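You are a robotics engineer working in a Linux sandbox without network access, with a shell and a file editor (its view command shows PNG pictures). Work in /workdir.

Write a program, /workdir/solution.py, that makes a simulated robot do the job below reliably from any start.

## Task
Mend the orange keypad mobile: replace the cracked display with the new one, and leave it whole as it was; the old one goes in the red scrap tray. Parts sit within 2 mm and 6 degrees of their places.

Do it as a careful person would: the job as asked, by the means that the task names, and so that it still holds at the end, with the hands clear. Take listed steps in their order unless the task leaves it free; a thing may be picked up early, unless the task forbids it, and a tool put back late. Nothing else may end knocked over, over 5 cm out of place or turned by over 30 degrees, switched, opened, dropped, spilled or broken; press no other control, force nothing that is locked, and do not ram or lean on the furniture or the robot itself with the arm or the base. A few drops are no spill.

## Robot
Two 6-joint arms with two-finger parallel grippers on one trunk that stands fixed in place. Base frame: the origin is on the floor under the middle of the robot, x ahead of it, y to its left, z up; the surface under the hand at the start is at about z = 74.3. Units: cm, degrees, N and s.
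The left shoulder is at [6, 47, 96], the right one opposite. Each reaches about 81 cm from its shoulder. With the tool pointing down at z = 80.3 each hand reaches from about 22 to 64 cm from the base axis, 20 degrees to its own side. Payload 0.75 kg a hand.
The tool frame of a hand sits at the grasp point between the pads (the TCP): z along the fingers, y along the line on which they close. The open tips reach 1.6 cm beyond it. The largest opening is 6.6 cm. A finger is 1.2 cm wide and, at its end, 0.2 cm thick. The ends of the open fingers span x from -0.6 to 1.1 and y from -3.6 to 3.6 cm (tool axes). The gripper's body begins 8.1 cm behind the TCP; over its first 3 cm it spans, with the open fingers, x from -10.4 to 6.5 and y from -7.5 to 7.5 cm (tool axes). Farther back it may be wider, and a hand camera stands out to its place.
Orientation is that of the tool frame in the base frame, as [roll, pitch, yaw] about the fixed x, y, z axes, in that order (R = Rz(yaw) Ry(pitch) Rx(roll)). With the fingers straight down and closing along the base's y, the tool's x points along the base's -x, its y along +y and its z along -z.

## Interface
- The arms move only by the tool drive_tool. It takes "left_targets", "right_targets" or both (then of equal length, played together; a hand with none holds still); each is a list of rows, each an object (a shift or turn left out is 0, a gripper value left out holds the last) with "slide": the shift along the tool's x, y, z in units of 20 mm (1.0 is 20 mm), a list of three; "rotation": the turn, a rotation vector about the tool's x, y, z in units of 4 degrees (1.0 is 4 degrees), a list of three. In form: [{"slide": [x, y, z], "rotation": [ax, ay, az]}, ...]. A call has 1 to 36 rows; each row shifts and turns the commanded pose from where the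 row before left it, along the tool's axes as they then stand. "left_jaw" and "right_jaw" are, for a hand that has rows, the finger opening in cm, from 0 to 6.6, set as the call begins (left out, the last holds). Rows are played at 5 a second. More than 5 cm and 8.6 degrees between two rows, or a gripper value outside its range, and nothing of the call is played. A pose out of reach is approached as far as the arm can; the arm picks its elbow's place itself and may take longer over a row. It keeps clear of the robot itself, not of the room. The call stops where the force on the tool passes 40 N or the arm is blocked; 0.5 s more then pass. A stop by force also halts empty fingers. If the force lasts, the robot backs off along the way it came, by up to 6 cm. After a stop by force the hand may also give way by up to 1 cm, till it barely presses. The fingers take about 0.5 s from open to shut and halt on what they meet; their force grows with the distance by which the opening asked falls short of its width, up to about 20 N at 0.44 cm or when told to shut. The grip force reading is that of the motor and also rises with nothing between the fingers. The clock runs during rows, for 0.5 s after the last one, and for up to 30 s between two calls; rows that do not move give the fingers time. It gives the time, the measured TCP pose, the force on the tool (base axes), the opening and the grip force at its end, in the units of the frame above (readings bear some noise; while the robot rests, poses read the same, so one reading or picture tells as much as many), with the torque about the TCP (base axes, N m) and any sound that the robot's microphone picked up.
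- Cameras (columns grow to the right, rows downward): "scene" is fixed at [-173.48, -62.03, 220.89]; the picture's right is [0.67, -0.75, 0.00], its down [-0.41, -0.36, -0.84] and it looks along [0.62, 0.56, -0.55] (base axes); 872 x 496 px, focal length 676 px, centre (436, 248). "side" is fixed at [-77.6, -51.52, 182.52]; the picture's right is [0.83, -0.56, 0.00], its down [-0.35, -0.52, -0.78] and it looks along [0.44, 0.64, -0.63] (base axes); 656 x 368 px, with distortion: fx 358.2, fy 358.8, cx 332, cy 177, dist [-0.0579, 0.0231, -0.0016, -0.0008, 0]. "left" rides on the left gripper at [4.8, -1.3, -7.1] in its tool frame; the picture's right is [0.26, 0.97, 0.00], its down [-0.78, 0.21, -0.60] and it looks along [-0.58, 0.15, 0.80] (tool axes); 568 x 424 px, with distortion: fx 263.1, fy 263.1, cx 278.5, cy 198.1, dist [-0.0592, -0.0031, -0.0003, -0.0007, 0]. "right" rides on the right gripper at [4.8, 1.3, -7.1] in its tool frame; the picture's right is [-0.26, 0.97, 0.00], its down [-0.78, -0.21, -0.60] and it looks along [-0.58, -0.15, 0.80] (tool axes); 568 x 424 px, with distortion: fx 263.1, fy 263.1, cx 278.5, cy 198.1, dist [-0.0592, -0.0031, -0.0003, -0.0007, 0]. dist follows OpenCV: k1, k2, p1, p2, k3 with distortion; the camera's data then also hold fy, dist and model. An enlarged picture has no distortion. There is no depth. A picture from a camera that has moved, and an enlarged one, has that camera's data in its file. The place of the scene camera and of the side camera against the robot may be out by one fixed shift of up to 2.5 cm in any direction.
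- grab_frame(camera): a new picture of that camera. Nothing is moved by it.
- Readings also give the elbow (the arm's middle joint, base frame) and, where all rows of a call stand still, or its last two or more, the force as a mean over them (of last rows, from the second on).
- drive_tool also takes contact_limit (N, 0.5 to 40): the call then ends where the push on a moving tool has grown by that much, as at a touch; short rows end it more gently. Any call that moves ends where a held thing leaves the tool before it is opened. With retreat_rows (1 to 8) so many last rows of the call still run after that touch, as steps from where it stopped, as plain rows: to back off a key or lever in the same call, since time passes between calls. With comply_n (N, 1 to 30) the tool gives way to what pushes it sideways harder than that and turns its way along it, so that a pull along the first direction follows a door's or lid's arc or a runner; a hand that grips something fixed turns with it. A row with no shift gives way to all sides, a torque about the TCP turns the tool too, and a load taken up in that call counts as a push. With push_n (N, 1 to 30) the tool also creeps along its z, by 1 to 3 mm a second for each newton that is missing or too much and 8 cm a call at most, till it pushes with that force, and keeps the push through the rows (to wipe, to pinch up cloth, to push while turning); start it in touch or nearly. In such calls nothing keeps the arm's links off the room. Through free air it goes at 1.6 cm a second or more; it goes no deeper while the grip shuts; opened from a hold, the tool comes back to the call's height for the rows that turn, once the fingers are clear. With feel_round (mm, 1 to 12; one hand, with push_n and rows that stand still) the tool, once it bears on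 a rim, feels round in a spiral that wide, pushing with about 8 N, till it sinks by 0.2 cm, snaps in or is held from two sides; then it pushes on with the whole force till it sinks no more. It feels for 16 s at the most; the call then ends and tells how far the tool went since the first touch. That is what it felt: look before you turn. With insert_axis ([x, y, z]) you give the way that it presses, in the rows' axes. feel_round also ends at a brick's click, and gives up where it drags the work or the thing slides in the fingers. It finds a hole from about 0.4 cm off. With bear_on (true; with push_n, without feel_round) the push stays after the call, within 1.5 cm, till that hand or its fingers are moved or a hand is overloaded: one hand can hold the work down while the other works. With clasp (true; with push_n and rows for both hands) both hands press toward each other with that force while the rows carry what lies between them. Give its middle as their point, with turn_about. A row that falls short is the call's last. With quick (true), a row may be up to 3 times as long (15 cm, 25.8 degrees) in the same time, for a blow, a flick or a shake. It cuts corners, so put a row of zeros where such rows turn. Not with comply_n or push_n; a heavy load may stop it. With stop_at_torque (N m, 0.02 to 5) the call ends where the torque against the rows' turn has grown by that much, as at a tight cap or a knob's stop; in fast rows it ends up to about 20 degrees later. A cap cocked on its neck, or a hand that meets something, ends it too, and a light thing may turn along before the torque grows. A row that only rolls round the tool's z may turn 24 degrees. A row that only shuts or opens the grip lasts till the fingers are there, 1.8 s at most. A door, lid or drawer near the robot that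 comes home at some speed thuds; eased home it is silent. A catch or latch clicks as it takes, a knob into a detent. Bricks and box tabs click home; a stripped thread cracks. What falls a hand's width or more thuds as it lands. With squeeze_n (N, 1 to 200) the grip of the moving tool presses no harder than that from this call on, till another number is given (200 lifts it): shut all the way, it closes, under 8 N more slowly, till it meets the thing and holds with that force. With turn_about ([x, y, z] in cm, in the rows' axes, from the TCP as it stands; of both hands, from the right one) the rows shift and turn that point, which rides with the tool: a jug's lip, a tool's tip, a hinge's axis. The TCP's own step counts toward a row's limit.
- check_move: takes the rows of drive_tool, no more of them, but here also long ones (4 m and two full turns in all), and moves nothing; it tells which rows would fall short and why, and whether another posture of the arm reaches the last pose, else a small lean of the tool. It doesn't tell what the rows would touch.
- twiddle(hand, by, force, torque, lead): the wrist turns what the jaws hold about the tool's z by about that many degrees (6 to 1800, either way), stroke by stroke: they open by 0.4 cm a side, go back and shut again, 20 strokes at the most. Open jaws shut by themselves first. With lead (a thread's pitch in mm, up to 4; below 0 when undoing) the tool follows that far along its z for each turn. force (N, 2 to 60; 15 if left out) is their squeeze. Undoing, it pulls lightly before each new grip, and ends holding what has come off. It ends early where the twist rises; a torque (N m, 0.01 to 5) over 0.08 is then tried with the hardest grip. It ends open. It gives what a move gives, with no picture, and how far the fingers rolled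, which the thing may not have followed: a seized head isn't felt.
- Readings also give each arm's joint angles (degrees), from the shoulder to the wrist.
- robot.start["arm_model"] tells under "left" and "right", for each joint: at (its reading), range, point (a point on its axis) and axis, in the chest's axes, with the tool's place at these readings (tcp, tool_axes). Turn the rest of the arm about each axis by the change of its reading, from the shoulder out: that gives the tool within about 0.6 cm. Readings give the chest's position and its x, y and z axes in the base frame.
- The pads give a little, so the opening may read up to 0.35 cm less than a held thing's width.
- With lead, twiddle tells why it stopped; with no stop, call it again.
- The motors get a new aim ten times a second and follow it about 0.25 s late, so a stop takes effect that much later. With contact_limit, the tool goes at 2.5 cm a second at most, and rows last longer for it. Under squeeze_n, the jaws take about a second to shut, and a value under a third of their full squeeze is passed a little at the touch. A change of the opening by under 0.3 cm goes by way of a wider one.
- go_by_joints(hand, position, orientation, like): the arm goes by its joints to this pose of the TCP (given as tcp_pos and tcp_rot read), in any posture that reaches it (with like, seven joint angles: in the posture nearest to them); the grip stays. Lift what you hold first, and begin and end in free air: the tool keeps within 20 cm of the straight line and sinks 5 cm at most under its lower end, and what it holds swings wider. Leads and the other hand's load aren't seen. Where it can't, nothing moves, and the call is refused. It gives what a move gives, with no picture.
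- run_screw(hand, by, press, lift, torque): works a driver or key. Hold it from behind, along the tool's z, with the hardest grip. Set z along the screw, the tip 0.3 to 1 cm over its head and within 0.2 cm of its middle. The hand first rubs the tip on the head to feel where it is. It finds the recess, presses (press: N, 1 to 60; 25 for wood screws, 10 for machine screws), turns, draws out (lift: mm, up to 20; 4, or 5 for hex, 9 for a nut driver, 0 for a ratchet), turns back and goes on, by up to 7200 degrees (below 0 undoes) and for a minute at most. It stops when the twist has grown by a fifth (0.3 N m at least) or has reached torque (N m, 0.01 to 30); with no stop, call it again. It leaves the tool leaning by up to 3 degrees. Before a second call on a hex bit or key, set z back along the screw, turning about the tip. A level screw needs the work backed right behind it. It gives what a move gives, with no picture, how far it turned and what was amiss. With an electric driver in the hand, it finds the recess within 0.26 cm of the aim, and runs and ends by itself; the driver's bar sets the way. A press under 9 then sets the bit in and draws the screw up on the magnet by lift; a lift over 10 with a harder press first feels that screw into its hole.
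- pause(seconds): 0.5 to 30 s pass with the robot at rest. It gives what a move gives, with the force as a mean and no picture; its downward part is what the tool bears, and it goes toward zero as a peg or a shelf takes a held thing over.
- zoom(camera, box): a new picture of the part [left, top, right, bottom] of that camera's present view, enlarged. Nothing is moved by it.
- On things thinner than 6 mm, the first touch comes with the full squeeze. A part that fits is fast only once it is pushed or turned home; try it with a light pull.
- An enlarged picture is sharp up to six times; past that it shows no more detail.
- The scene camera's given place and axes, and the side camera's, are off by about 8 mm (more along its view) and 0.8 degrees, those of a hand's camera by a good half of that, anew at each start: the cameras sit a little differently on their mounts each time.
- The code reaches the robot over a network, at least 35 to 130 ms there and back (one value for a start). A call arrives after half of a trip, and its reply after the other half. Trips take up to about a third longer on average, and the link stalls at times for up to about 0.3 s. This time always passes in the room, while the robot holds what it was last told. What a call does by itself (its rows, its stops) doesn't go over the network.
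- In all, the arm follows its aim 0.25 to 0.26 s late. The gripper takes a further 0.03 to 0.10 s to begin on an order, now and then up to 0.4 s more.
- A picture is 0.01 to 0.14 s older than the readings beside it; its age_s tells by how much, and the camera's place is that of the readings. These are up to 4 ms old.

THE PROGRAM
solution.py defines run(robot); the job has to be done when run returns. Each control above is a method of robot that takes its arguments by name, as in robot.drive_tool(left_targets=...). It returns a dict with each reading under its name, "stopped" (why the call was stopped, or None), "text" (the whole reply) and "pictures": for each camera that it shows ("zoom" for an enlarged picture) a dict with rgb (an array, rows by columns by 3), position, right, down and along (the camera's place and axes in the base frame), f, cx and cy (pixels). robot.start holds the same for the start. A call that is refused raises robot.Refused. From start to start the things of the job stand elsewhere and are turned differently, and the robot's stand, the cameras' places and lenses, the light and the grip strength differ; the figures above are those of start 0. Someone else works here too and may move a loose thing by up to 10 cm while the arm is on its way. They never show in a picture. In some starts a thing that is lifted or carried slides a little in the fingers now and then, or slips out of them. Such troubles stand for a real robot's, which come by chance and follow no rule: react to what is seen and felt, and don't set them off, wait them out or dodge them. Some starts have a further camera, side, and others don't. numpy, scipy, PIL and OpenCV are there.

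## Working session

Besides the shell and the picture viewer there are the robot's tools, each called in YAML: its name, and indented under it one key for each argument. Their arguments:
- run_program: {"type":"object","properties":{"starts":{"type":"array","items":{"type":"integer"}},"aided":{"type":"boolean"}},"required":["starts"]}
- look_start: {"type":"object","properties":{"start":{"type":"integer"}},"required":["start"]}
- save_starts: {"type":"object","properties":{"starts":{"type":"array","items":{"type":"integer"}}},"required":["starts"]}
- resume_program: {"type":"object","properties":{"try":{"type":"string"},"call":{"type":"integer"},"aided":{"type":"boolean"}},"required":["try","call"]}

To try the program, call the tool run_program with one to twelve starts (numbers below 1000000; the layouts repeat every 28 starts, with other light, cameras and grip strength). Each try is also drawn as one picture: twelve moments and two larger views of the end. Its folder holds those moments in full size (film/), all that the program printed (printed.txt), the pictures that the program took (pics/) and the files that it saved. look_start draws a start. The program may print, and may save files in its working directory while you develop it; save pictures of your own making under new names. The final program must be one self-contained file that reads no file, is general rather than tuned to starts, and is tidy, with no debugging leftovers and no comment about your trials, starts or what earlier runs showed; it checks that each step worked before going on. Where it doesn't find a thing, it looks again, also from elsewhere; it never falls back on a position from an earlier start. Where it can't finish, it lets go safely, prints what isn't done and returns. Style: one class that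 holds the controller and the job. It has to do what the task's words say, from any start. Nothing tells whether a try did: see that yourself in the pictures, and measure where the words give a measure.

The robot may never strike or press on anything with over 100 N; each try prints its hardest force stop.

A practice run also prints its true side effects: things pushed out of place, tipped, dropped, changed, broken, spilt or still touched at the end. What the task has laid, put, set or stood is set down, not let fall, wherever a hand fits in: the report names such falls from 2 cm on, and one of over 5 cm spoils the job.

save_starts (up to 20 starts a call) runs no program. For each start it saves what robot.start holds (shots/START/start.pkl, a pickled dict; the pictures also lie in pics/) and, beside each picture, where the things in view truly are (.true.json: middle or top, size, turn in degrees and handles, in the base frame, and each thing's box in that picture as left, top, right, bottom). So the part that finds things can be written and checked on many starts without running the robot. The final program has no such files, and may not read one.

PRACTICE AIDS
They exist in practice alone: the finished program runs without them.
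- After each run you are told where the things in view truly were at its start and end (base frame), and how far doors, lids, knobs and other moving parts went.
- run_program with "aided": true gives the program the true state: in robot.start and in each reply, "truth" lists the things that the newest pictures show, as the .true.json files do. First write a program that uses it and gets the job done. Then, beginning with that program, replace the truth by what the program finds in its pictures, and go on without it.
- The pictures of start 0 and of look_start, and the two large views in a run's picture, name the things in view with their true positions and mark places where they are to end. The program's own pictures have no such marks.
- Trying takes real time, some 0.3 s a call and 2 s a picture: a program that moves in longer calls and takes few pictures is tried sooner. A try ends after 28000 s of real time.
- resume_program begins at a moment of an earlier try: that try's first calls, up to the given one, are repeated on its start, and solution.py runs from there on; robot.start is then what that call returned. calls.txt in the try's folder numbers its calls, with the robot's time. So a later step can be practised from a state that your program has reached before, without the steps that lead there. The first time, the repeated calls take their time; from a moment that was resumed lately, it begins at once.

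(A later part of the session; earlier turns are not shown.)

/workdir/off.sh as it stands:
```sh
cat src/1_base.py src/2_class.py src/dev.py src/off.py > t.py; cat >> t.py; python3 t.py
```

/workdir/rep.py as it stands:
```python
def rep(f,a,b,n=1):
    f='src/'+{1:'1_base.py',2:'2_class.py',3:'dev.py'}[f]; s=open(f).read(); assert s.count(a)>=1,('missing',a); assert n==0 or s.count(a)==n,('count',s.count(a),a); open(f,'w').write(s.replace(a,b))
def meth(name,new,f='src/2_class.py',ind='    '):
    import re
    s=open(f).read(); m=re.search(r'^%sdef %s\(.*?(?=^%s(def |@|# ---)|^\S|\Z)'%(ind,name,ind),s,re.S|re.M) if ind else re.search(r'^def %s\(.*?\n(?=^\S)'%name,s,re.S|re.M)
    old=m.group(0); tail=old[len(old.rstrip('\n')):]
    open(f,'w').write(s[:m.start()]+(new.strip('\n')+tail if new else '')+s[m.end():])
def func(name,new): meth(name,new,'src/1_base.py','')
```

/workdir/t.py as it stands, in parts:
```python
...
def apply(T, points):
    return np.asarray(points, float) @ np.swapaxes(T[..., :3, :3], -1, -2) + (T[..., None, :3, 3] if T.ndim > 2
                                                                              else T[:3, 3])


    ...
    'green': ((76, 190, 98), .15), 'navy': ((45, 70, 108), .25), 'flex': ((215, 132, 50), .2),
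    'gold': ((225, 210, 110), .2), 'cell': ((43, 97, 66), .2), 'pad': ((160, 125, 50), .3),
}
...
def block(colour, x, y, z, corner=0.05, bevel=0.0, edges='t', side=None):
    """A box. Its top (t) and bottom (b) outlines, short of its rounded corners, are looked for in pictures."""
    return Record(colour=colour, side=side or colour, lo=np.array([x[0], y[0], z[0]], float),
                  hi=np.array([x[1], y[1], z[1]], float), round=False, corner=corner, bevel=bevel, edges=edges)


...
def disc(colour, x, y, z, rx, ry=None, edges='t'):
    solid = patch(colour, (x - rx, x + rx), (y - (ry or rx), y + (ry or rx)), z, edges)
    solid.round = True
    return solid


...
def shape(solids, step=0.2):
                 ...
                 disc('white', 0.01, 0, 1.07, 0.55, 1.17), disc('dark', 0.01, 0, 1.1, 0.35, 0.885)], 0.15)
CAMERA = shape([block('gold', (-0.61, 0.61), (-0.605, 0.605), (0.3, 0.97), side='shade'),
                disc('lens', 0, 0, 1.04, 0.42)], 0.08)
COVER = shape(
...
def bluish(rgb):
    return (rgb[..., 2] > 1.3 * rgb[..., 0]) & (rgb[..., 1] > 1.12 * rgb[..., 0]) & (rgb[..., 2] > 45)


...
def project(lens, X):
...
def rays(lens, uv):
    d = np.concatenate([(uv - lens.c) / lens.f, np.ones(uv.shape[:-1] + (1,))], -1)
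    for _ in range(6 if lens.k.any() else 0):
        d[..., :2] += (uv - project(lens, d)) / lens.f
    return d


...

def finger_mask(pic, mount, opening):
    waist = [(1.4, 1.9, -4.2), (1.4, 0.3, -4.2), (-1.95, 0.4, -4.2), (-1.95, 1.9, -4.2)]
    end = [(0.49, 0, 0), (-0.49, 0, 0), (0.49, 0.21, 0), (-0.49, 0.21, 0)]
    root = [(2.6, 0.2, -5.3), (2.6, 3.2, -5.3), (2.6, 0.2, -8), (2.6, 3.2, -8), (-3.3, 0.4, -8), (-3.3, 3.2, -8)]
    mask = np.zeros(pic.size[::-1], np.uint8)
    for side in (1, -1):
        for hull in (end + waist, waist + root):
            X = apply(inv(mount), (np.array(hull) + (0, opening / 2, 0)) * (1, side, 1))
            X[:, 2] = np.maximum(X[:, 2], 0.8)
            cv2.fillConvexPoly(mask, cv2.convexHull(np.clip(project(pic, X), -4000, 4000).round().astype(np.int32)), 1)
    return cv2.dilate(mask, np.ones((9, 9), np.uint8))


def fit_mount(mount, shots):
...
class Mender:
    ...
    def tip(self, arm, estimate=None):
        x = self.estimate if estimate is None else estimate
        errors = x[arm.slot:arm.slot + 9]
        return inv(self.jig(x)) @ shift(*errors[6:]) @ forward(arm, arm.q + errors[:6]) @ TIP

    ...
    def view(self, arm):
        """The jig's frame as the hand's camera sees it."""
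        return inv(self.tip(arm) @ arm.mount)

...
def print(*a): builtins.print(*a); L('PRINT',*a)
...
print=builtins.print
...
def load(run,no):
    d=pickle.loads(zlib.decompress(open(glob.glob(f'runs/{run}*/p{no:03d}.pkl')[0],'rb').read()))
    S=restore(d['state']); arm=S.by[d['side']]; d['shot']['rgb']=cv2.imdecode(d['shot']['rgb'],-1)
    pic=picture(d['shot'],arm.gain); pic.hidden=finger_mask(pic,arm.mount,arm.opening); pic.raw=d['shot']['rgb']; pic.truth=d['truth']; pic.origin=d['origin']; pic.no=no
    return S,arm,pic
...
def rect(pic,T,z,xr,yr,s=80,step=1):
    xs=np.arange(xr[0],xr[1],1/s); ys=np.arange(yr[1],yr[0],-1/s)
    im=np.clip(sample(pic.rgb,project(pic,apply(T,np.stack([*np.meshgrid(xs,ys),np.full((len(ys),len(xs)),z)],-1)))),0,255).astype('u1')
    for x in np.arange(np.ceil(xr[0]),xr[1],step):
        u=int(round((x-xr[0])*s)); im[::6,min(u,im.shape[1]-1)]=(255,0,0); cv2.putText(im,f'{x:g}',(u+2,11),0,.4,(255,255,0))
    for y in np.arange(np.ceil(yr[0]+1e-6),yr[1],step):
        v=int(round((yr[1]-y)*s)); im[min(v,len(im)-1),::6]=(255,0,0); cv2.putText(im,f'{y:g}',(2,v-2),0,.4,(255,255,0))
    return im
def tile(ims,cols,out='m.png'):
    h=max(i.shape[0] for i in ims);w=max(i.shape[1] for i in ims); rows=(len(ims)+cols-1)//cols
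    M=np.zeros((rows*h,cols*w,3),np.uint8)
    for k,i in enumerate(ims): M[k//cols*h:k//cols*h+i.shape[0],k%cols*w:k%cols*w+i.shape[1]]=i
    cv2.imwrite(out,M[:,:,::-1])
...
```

```bash
cd /workdir && sed -n 60,150p dev/core.py; cat dev/x.py dev/e16.py
```

```text
            arm.q=inverse(arm.chain,arm.read,np.array(reply[side+'_joint angles'])[JOINTS])
            arm.width=reply[side+'_grip_width']; arm.force=np.array(reply[side+'_force'])
            if arm.held: self.parts[arm.held].T=self.tip(arm)@arm.grasp
    def bench(self,x=None):
        x=self.x if x is None else x
        return pose(rz(x[3]),x[:3])
    def tip(self,arm,q=None,x=None):
        x=self.x if x is None else x; k=arm.slot
        return inv(self.bench(x))@pose(None,x[k+6:k+9])@forward(arm.chain,(arm.q if q is None else q)+x[k:k+6])@TIP
    def joints(self,arm,T,q=None):
        k=arm.slot; dq=self.x[k:k+6]
        return inverse(arm.chain,pose(None,-self.x[k+6:k+9])@self.bench()@T@inv(TIP),(arm.q if q is None else q)+dq)-dq
    def play(self,arm,aims,jaw=None,**options):
        rows=[]
        for T in aims:
            d=untwist(inv(arm.aim)@T); n=int(max(np.linalg.norm(d[:3])/4.5,np.linalg.norm(d[3:])/8))+1; A=arm.aim
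            for i in range(n):
                B=between(A,T,(i+1)/n); d=untwist(inv(arm.aim)@B); arm.aim=B
                rows.append({'slide':(d[:3]/2).tolist(),'rotation':(d[3:]/4).tolist()})
        if jaw is not None: options[arm.side+'_jaw']=float(jaw)
        for i in range(0,len(rows),36):
            self.read(self.robot.drive_tool(**{arm.side+'_targets':rows[i:i+36]},**options))
            reset='now the measured' in self.reply['text']
            if reset: arm.aim=arm.read.copy()
            self.note(arm,'play')
            if reset or self.reply['stopped']: return False
        return True
    def note(self,arm,tag): pass
    def glide(self,arm,goals,step=1.5,jaw=None,**options):
        q,A,aims=arm.q,self.tip(arm),[]; path=[]
        for T in goals:
            g=gap(A,T); n=int(max(np.linalg.norm(g[:3])/step,np.linalg.norm(g[3:])/7))+1
            for i in range(n):
                q=self.joints(arm,between(A,T,(i+1)/n),q); path.append(q)
                if q[2]<20 or q[1]>arm.chain.range[1,1]-2: raise RuntimeError('out of reach')
            A=T
        q=arm.q
        for i,nxt in enumerate(path):
            lead=arm.sag+PLAY*np.clip((nxt-q)/0.08,-1,1)
            if i==0 and len(path)>1: aims.append(forward(arm.chain,q+lead))
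            aims.append(forward(arm.chain,nxt+lead)); q=nxt
        return self.play(arm,aims,jaw,**options)
    def fly(self,arm,T):
        q=self.joints(arm,T); A=forward(arm.chain,q+arm.sag*0.7)
        self.read(self.robot.go_by_joints(hand=arm.side,position=A[:3,3].tolist(),orientation=Ro.from_matrix(A[:3,:3]).as_euler('xyz',degrees=True).tolist()))
        arm.aim=A; self.note(arm,'fly')
    def command(self,arm,q):
        A=forward(arm.chain,q)
        self.read(self.robot.go_by_joints(hand=arm.side,position=A[:3,3].tolist(),orientation=Ro.from_matrix(A[:3,:3]).as_euler('xyz',degrees=True).tolist(),like=np.insert(q,2,0).tolist()))
        arm.aim=A; self.note(arm,'command')
    def jaws(self,arm,width,rows=2,**options): self.play(arm,[arm.aim]*rows,width,**options)
    def snap(self,arm,box=None):
        r=self.robot.grab_frame(camera=arm.side) if box is None else self.robot.zoom(camera=arm.side,box=[int(v) for v in box])
        pic=picture(r['pictures'][arm.side if box is None else 'zoom']); self.lasttruth=r.get('truth')
        pic.hidden=finger_mask(pic,inv(arm.mount),arm.width)
        return pic
    def calibrate(self,arm):
        shots=[]
        for width in (2.5,6.6):
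            self.jaws(arm,width,3); shots.append((self.snap(arm,(130,50,440,280)),arm.width))
        names=list(COLOURS); w=CONTRAST[0][names.index('mat'),names.index('black')].astype(np.float32)
        M=arm.mount.copy()
        for reach in (45,25,12,6,3,3):
            rows,offs=[],[]
            for pic,width in shots:
                X,T=finger_edges(width); C=inv(M); X=app(C,X); uv=project(pic,X); t=unit(project(pic,X+.01*T@C[:3,:3].T)-uv)
                e=NS(X=X,uv=uv,t=t,n=np.c_[-t[:,1],t[:,0]],w=np.tile(w,(len(X),1)))
                r,found,_=edge_offsets(pic,e,reach); found&=((uv>3)&(uv<pic.size-4)).all(1)
                rows.append(edge_jacobian(pic,e,C)[found,:3]); offs.append(r[found])
            J,r=np.vstack(rows),np.concatenate(offs); x=np.zeros(3)
            for scale in (reach,reach/2,reach/4,reach/4):
                wt=1/(1+((r-J@x)/scale)**2)**2; x=np.linalg.solve(J.T@(J*wt[:,None])+np.eye(3),J.T@(wt*r))
            M[:3,3]-=x
        share=np.sum(np.abs(r-J@x)<1.2)/(2*len(X))
        self.say('mount',arm.side,M[:3,3],M[:3,3]-arm.mount[:3,3],share)
        arm.mount=M
        return share>0.5
    def say(self,*a): print(*a)
    def scene(self,C): return [(JIG,C)]+[(p.shape,C@p.T) for p in self.parts.values()]
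    def fix(self,arm,pic,fixed,span=0.0):
        """Measure where the camera is from the jig and the parts named, and update the arm's calibration."""
        k=arm.slot; now=self.tip(arm)
        if arm.last_fix is not None:
            g=gap(arm.last_fix,now); way=np.linalg.norm(g[:3])+np.linalg.norm(g[3:])/3
            i=np.arange(k+3,k+9); self.P[i,i]+=np.r_[[.03]*3,[.012]*3]**2*(way+.3)*(1+way/15)
        C0=inv(now@arm.mount); moving=[0]+[i+1 for i,n in enumerate(self.parts) if n in fixed]
        view=lambda x:inv(self.tip(arm,x=x)@arm.mount)
        C=C0
        if span:
            fits=[]
            for dz in ((0,) if span<1 else (-1,-.5,0,.5,1)):
def goto(S,arm,G,tol=.1,tries=3,step=.6,**k):
    for _ in range(tries):
        S.glide(arm,[G],step,**k); g=gap(S.tip(arm),G)
        if np.abs(g[:3]).max()<tol and abs(g[5])<.5: break
def up(dz,dx=0,dy=0): return pose(None,(dx,dy,dz))
def hold_pose(name): x,z,w=GRIPS[name]; return grip_pose(1,20 if name in ('camera','speaker','old') else 15,(x,0,z))
def relax(S,L,jaw=None,rows=3,**k): S.play(L,[forward(L.chain,L.q+L.sag)]*rows,jaw,**k)
def inhand(S,L,pic=None,span=0):
    n=L.held; pic=pic or S.closeup(L,S.corners(n))
    f=S.measure(L,pic,n,[.15,.05,.1,1,3,1],span); L.grasp=inv(S.tip(L))@f.pose; S.parts[n].T=f.pose
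    print('   grasp off nominal',untwist(hold_pose(n)@L.grasp).round(2)); return f
def pick(S,L,name,**k):
    part=S.parts[name]; w=GRIPS[name][2]; H=hold_pose(name)
    S.glide(L,[up(2)@part.T@H],jaw=min(w+1.2,6.6))
    pic=S.closeup(L,S.corners(name,pad=.5))
    if part.state=='seated': S.fix(L,pic,S.seated(),.3)
    f=S.measure(L,pic,name,[.5,.5,.2,.5,.5,5],.6 if part.state!='seated' else 0,(-4,0,4)); part.T=f.pose
    goto(S,L,part.T@H); relax(S,L,0,5,**k); S.st(L,'shut')
    L.held=name; L.grasp=inv(S.tip(L))@part.T; part.state='held'
    S.glide(L,[up(1.2)@S.tip(L)],.3); inhand(S,L,span=.2)
def carry(S,L,T,**k): S.glide(L,[t@inv(L.grasp) for t in T],**k)
def seat(n): return pose(None,SEATS[n])
def off(S,n): return untwist(inv(seat(n))@S.parts[n].T).round(2)
def check(S,L,tag='',span=0):
    n=L.held; pic=S.closeup(L,np.vstack([S.corners(n),[(x+SEATS[n][0],y,0) for x in (-3,3) for y in (-3.8,3.8)]]))
    S.fix(L,pic,S.seated(),span); inhand(S,L,pic); print('CHECK',tag,off(S,n),'F',L.force,'w',L.width); S.truth(n,'frame')
def let_go(S,L):
    n=L.held; relax(S,L,min(GRIPS[n][2]+1,6.6)); L.held=None; S.parts[n].state='loose'
    S.glide(L,[up(2)@S.tip(L)],.5)
def restore(S,seated,**loose):
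    S.parts={n:NS(shape=SHAPES[n],T=seat(n),state='seated') for n in seated}
    for n,(x,y) in loose.items(): S.parts[n]=NS(shape=SHAPES[n],T=pose(None,(x,y,-2)),state='loose')
    for a in S.arms.values():
        a.lens=NS(f=np.array([263.1,263.1]),c=np.array([278.,197.6]),k=np.array([-0.0592,-0.0031,-0.0003,-0.0007,0]),size=np.array([568,424]))
def tilt(n,dx,dy,dz,roll=0,pitch=0,yaw=0): return up(dz,dx,dy)@seat(n)@twist(np.array([0,0,0,roll,pitch,yaw],float))
def circle(S,L,n,e,rim=.5,r0=.22):
    goto(S,L,tilt(n,*e,rim+.2)@inv(L.grasp),.12,2,.3); a=off(S,n)
    N=20; path=[]
    for i in range(N):
        u=i/(N-1); r=r0*min(1,u*6)*(1-.75*u); t=i*2*np.pi/7
        path.append(tilt(n,e[0]+r*np.cos(t),e[1]+r*np.sin(t),rim+.1-(rim+.15)*min(1,u*1.6)))
    carry(S,L,path+[tilt(n,*e,-.1)]); return a
def corner(S,L,n,e,rim=.5,sx=1,sy=1,pitch=4,roll=3,o=.2,over=.25):
    hx,hy=S.parts[n].shape.hi.max(0)[:2]; dip=hx*np.radians(pitch)+hy*np.radians(roll)
    P=lambda s,z,k:tilt(n,e[0]+sx*s,e[1]+sy*s,z,-sy*roll*k,sx*pitch*k)
    goto(S,L,P(-o,rim+dip+.15,1)@inv(L.grasp),.12,2,.3); a=off(S,n)
    carry(S,L,[P(-o,rim-.1,1),P(over,rim-.25,1),P(over,.1,.5),P(over*.5,0,0),P(0,-.1,0)],step=.12); return a
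def park(S,L,x,y):
    n=L.held; T=pose(None,(x,y,-2)); z=S.parts[n].T[2,3]+2
    carry(S,L,[up(z)@T,up(.8)@T]); carry(S,L,[up(-.1)@T],step=.3); let_go(S,L); S.parts[n].T=T
    S.glide(L,[up(3)@S.tip(L)])
def press(S,L,x,z,deep=(.3,.8,1.5,2.5),y=0):
    goto(S,L,grip_pose(1,20,(x,y,z+.6)),jaw=0)
    S.glide(L,[grip_pose(1,20,(x,y,z+.15))],.2); q=L.q.copy()
    for d in deep:
        S.play(L,[forward(L.chain,q+L.sag+[0,.95+d,d*.3,0,0,0])]*2); S.st(L,'  press %.1f'%d)
    S.glide(L,[grip_pose(1,20,(x,y,z+1.2))],.3)
def run(robot):
    S=Dev(robot,STATE); L=S.arms['left']; rng=np.random.default_rng(1)
    restore(S,'old board frame battery speaker camera'.split(),cover=(-1.8,-16.9))
    try:
        S.glide(L,[grip_pose(1,15,(1,0,4))]); S.fix(L,S.snap(L),S.seated(),.3)
        for n,xy in dict(battery=(8.5,-17),speaker=(-11,-2),camera=(-11,3)).items():
            pick(S,L,n); park(S,L,*xy); S.glide(L,[grip_pose(1,15,(0,0,4.5))])
        for n,xy,rim in (('frame',(-5,-9.3),.65),('board',(-5,8),.4),('old',(7,-9.5),.6)):
            pick(S,L,n); check(S,L,'hover',.3)
            for i,e in enumerate(((0,0),(.15,0),(0,.15),(-.2,-.15))):
                goto(S,L,tilt(n,*e,rim+.25)@inv(L.grasp),.06,3,.3); print('== straight',e,'above',off(S,n))
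                for dz in (rim-.15,.15,-.2):
                    carry(S,L,[tilt(n,*e,dz)],step=.15); print('  cmd %.2f'%dz,off(S,n),L.force)
                check(S,L); relax(S,L); S.glide(L,[up(1.1)@S.tip(L)],.3)
            for i in range(4):
                e=rng.uniform(-.08,.08,2); a=circle(S,L,n,e,rim); print(n,'circle',e.round(2),'above',a,'end',off(S,n),L.force)
                if i==3: check(S,L)
                relax(S,L); S.glide(L,[up(1.1)@S.tip(L)],.3)
            S.glide(L,[up(.5)@S.tip(L)]); park(S,L,*xy); S.glide(L,[grip_pose(1,15,(0,0,4.5))])
    finally: S.dump()
```

```bash
cd /workdir && sh off.sh <<'E'
for no in range(1,46):
    S,arm,pic=load('024',no)
    b=bluish(pic.raw[::3,::3].astype('f4'))
    print(no,arm.side[0],'f%.0f'%pic.f[0],'z%.1f'%S.tip(arm)[2,3],pic.gain,'share %.2f'%b.mean(), np.percentile(pic.raw[::3,::3][b][:,1],[10,50,90]) if b.any() else '')
ims=[]
for no in (34,36,37):
    S,arm,pic=load('024',no); im=pic.raw.copy()
    for c in cv2.findContours(pic.hidden,cv2.RETR_LIST,cv2.CHAIN_APPROX_SIMPLE)[0]: cv2.polylines(im,[c],True,(255,255,0))
    ims.append(im)
S,arm,pic=load('024',35); im=pic.raw.copy()
for c in cv2.findContours(pic.hidden,cv2.RETR_LIST,cv2.CHAIN_APPROX_SIMPLE)[0]: cv2.polylines(im,[c],True,(255,255,0))
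ims.append(im)
tile(ims,2)
E
```

```text
1 l f368 z17.2 [0.78 0.9  0.96] share 0.39 [108. 145. 155.]
2 l f368 z17.4 [0.89 1.02 1.08] share 0.56 [ 87. 127. 139.]
3 l f263 z17.4 [0.89 1.03 1.07] share 0.36 [ 90. 126. 142.]
4 l f263 z9.6 [0.94 1.09 1.15] share 0.43 [ 81. 119. 132.]
5 r f377 z17.3 [1.1  1.12 1.11] share 0.45 [ 83. 116. 133.]
6 r f377 z17.7 [1.13 1.15 1.14] share 0.56 [ 85. 113. 127.]
7 r f263 z17.7 [1.18 1.21 1.21] share 0.34 [ 84. 107. 123.]
8 r f263 z8.1 [1.14 1.19 1.17] share 0.51 [ 78. 109. 124.]
9 r f263 z14.8 [1.18 1.21 1.21] share 0.29 [ 78. 107. 125.]
10 r f483 z14.8 [1.13 1.16 1.16] share 0.48 [ 86. 112. 124.]
11 r f933 z14.8 [1.27 1.3  1.28] share 0.76 [ 70. 100. 125.]
12 r f263 z14.8 [1.27 1.29 1.27] share 0.30 [ 79. 101. 117.]
13 r f263 z15.2 [1.18 1.2  1.18] share 0.34 [ 88. 108. 126.]
14 l f263 z15.7 [0.85 0.98 1.03] share 0.29 [ 94. 133. 143.]
15 l f263 z16.3 [0.82 0.96 1.01] share 0.30 [106. 135. 148.]
16 l f342 z5.0 [0.7  0.8  0.85] share 0.50 [112. 163. 173.]
17 l f306 z4.1 [0.76 0.88 0.94] share 0.47 [104. 148. 158.]
18 l f263 z0.9 [0.99 1.13 1.17] share 0.35 [ 59. 115. 138.]
19 l f306 z0.8 [0.78 0.9  0.95] share 0.36 [ 87. 144. 155.]
20 l f333 z1.6 [0.87 1.   1.06] share 0.45 [ 84. 130. 143.]
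21 l f545 z4.0 [0.98 1.18 1.25] share 0.20 [ 79. 110. 135.]
22 l f510 z3.9 [1.   1.21 1.28] share 0.18 [ 75. 107. 130.]
23 l f263 z1.1 [0.85 0.98 1.04] share 0.41 [ 86. 132. 146.]
24 l f505 z1.1 [0.87 1.03 1.08] share 0.46 [ 90. 126. 143.]
25 l f552 z2.1 [0.93 1.09 1.15] share 0.58 [ 75. 119. 135.]
26 r f643 z4.5 [1.78 1.91 1.87] share 0.23 [47. 68. 85.]
27 r f263 z4.5 [1.21 1.26 1.25] share 0.30 [ 55. 103. 128.]
28 r f624 z4.0 [1.82 1.91 1.89] share 0.20 [48. 68. 83.]
29 r f1031 z3.9 [1.4  1.53 1.51] share 0.01 [30.5 85.  91. ]
30 r f263 z1.9 [1.4  1.44 1.46] share 0.27 [ 55.  90. 113.]
31 r f1021 z2.0 [1.27 1.35 1.34] share 0.43 [ 55.  96. 117.]
32 r f984 z1.9 [1.27 1.33 1.3 ] share 0.41 [ 52.  98. 111.]
33 r f632 z4.1 [1.54 1.67 1.7 ] share 0.23 [44. 78. 98.]
34 r f1034 z3.7 [2.11 2.71 2.43] share 0.09 [39. 48. 60.]
35 r f263 z3.0 [1.4  1.46 1.46] share 0.22 [ 54.7  89.  128. ]
36 r f1034 z3.0 [1.33 1.41 1.41] share 0.37 [ 68.  92. 116.]
37 r f1032 z1.9 [1.57 1.65 1.65] share 0.49 [ 57.  79. 108.]
38 l f335 z3.0 [0.85 1.02 1.08] share 0.38 [ 66. 127. 159.]
39 l f298 z2.8 [0.83 0.96 1.02] share 0.39 [ 56. 136. 150.]
40 l f263 z0.6 [1.21 1.46 1.45] share 0.34 [ 57.  89. 119.]
41 l f263 z0.8 [1.33 1.53 1.58] share 0.31 [ 53.  85. 114.]
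42 l f263 z0.4 [1.05 1.24 1.29] share 0.35 [ 64. 105. 132.]
43 l f263 z9.9 [1.04 1.19 1.24] share 0.32 [ 72. 109. 133.]
44 l f410 z10.0 [0.83 0.98 1.02] share 0.44 [ 89. 133. 153.]
45 l f263 z9.9 [1.   1.15 1.2 ] share 0.32 [ 74. 113. 137.]
```

View /workdir/m.png

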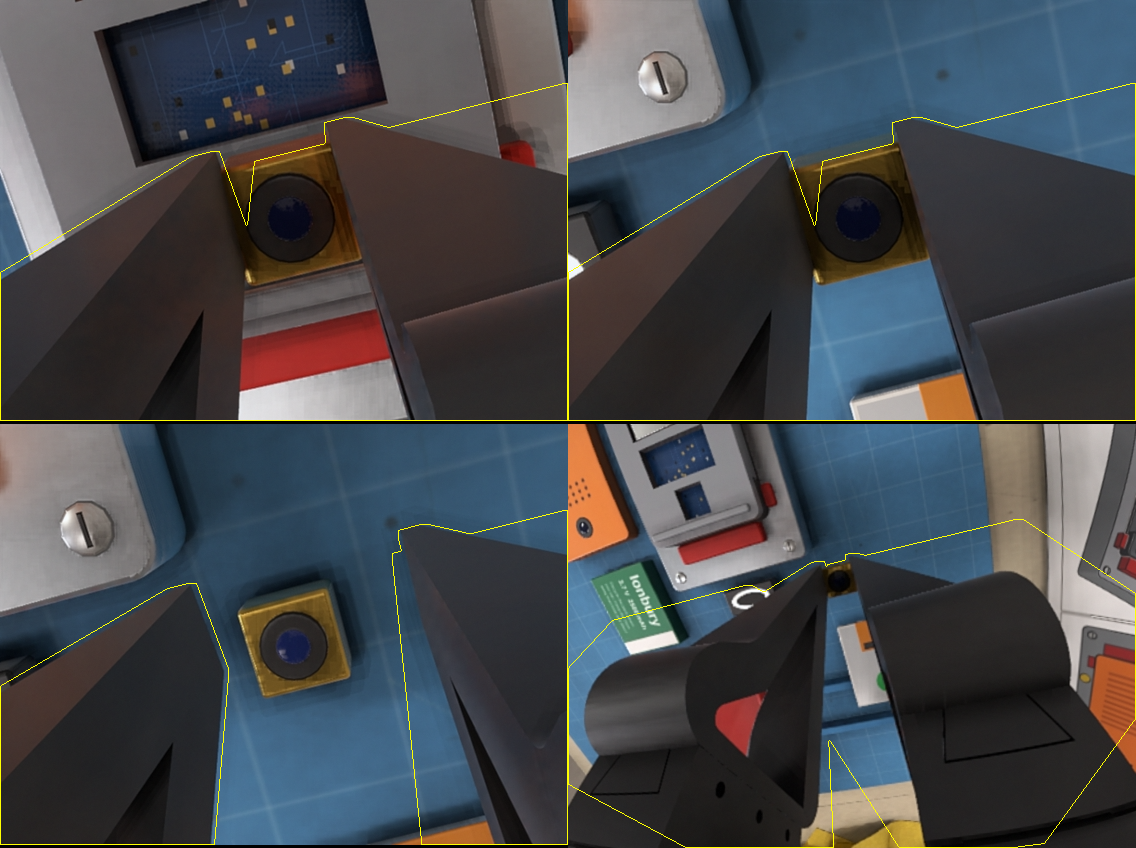

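```bash
cd /workdir && sh off.sh <<'E'
ims=[]
for no in (35,23,16,3):
    S,arm,pic=load('024',no); im=cv2.resize(np.clip(pic.raw*1.6,0,255).astype('u1'),None,fx=1.5,fy=1.5)
    cv2.putText(im,f'{no} w{arm.opening}',(3,14),0,.5,(255,255,0)); ims.append(im)
tile(ims,2)
S,arm,pic=load('024',35)
def tri(a,b):
    o=arm.mount[:3,3]; d=[arm.mount[:3,:3]@rays(pic,np.array(p,float)) for p in (a,b)]
    m=np.array([1,-1,1]); t=np.linalg.lstsq(np.c_[d[0],-d[1]*m],o*m-o,rcond=None)[0]; p=o+t[0]*d[0]; return p-[0,arm.opening/2,0]
print(arm.mount[:3,3], tri((297,181),(120,222)), tri((452,148),(45,232)), tri((495,215),(18,275)))
E
```

```text
[ 4.35  1.48 -9.29] [ 2.6   0.7  -6.62] [ 2.28  2.79 -6.16] [ 2.07  2.7  -7.28]
```

View /workdir/m.png

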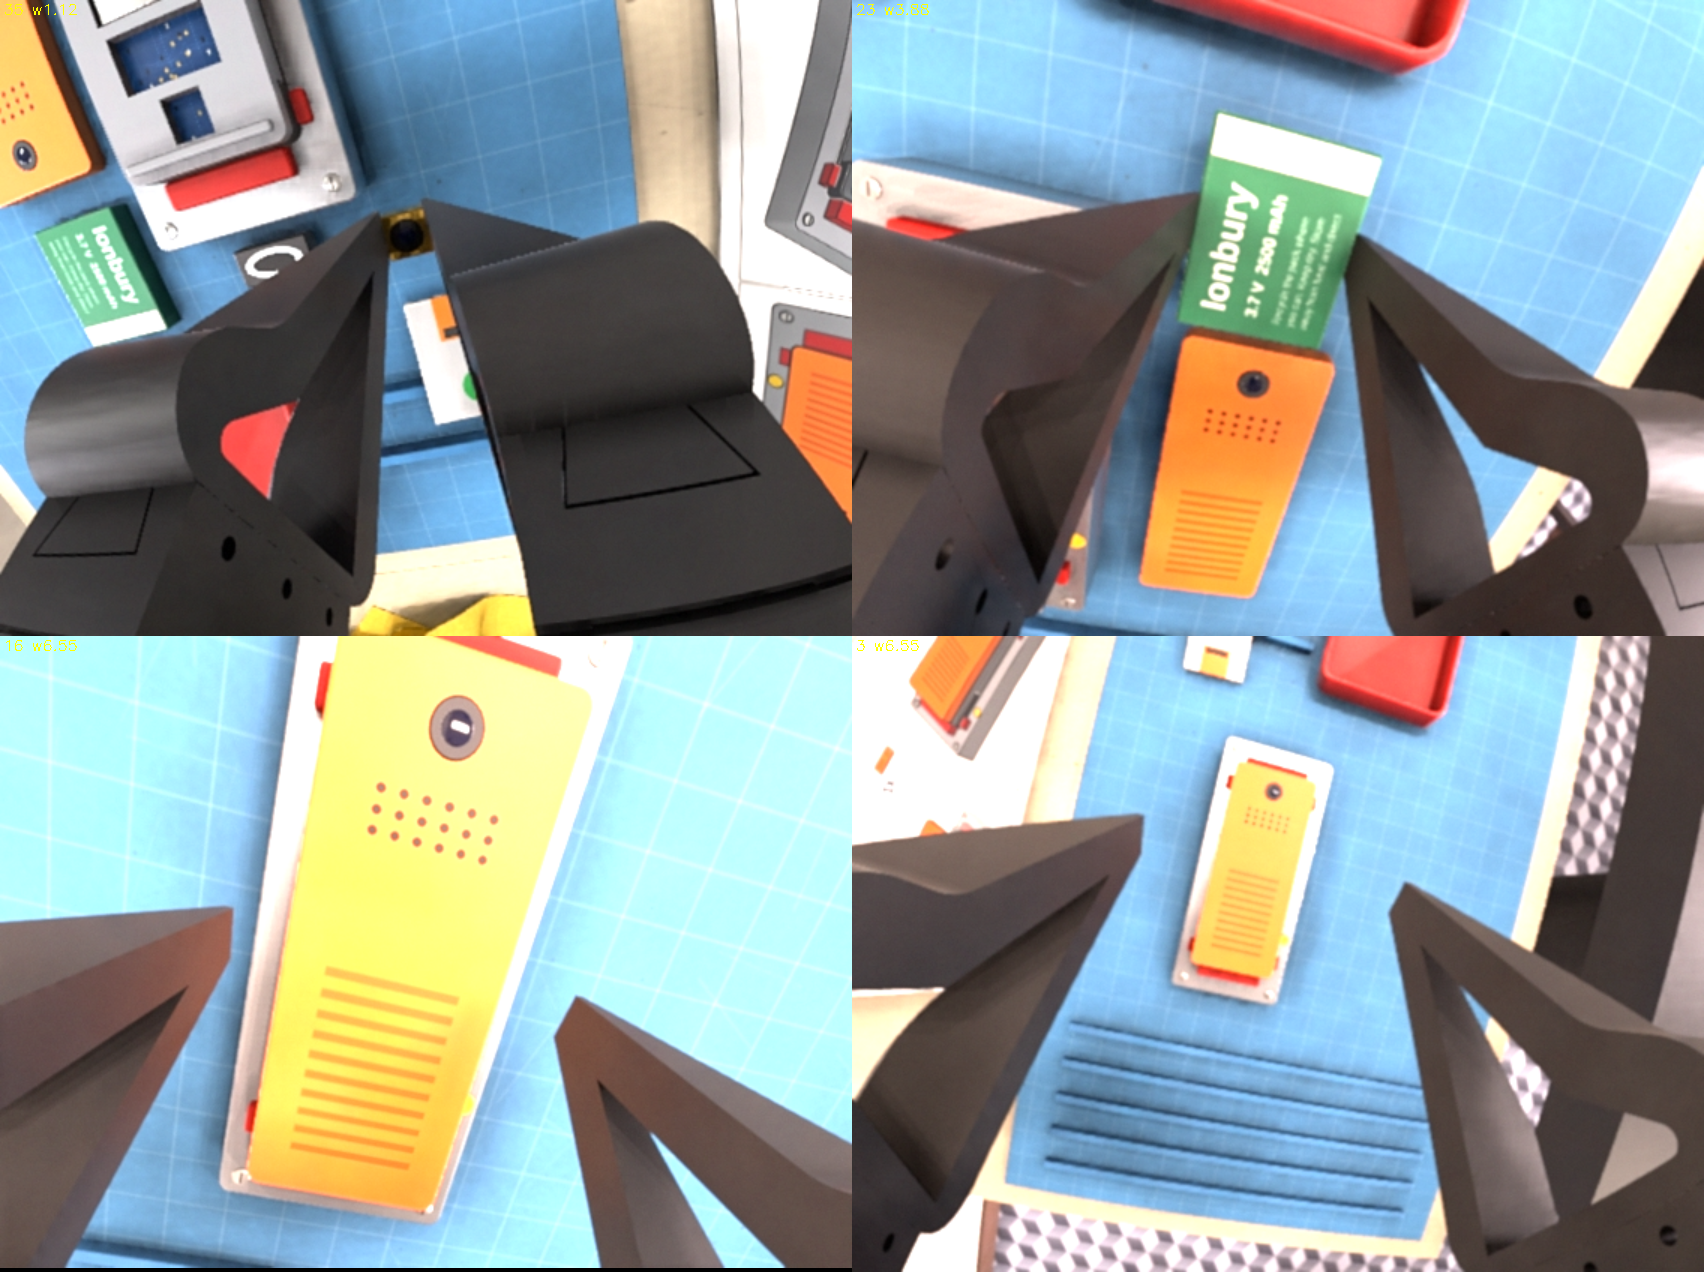

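```bash
cd /workdir && python3 - <<'E'
from rep import *
func('finger_mask','''
def finger_mask(pic, mount, opening):
    end = [(0.49, 0, 0), (-0.49, 0, 0), (0.49, 0.21, 0), (-0.49, 0.21, 0)]
    waist = [(1.4, 2.0, -4.2), (1.4, 0.38, -4.2), (-1.95, 0.38, -4.2), (-1.95, 2.0, -4.2)]
    root = [(x, y, z) for x, z in ((2.1, -5.6), (2.65, -6.4), (2.7, -8), (-3.3, -8)) for y in (0.66, 2.95)]
    mask = np.zeros(pic.size[::-1], np.uint8)
    for side in (1, -1):
        for hull in (end + waist, waist + root):
            X = apply(inv(mount), (np.array(hull) + (0, opening / 2, 0)) * (1, side, 1))
            X[:, 2] = np.maximum(X[:, 2], 0.8)
            cv2.fillConvexPoly(mask, cv2.convexHull(np.clip(project(pic, X), -4000, 4000).round().astype(np.int32)), 1)
    return cv2.dilate(mask, np.ones((7, 7), np.uint8))
''')
rep(1,"""CAMERA = shape([block('gold', (-0.61, 0.61), (-0.605, 0.605), (0.3, 0.97), side='shade'),
                disc('lens', 0, 0, 1.04, 0.42)], 0.08)""","""CAMERA = shape([block('gold', (-0.61, 0.61), (-0.605, 0.605), (0.3, 0.97), side='shade'),
                disc('shade', 0, 0, 1.04, 0.47), disc('glass', 0, 0, 1.06, 0.22)], 0.08)""")
rep(1,"'gold': ((225, 210, 110), .2),","'gold': ((175, 130, 50), .35), 'glass': ((45, 55, 105), .3),")
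E
sh off.sh <<'E'
ims=[]
for no in (35,23,34,36,37,3):
    S,arm,pic=load('024',no); im=np.clip(pic.raw*1.6,0,255).astype('u1')
    for c in cv2.findContours(pic.hidden,cv2.RETR_LIST,cv2.CHAIN_APPROX_SIMPLE)[0]: cv2.polylines(im,[c],True,(255,255,0))
    ims.append(im)
for no in (33,34,36,37):
    S,arm,pic=load('024',no); pic.rgb=pic.raw*np.float32([1.2,1.22,1.21]); p=S.parts['camera']
    ims.append(cv2.resize(rect(pic,S.view(arm)@p.T,1.0,(-1.1,1.1),(-1,1),200,.5),None,fx=1,fy=1))
tile(ims,3)
E
```

```text
(no output)
```

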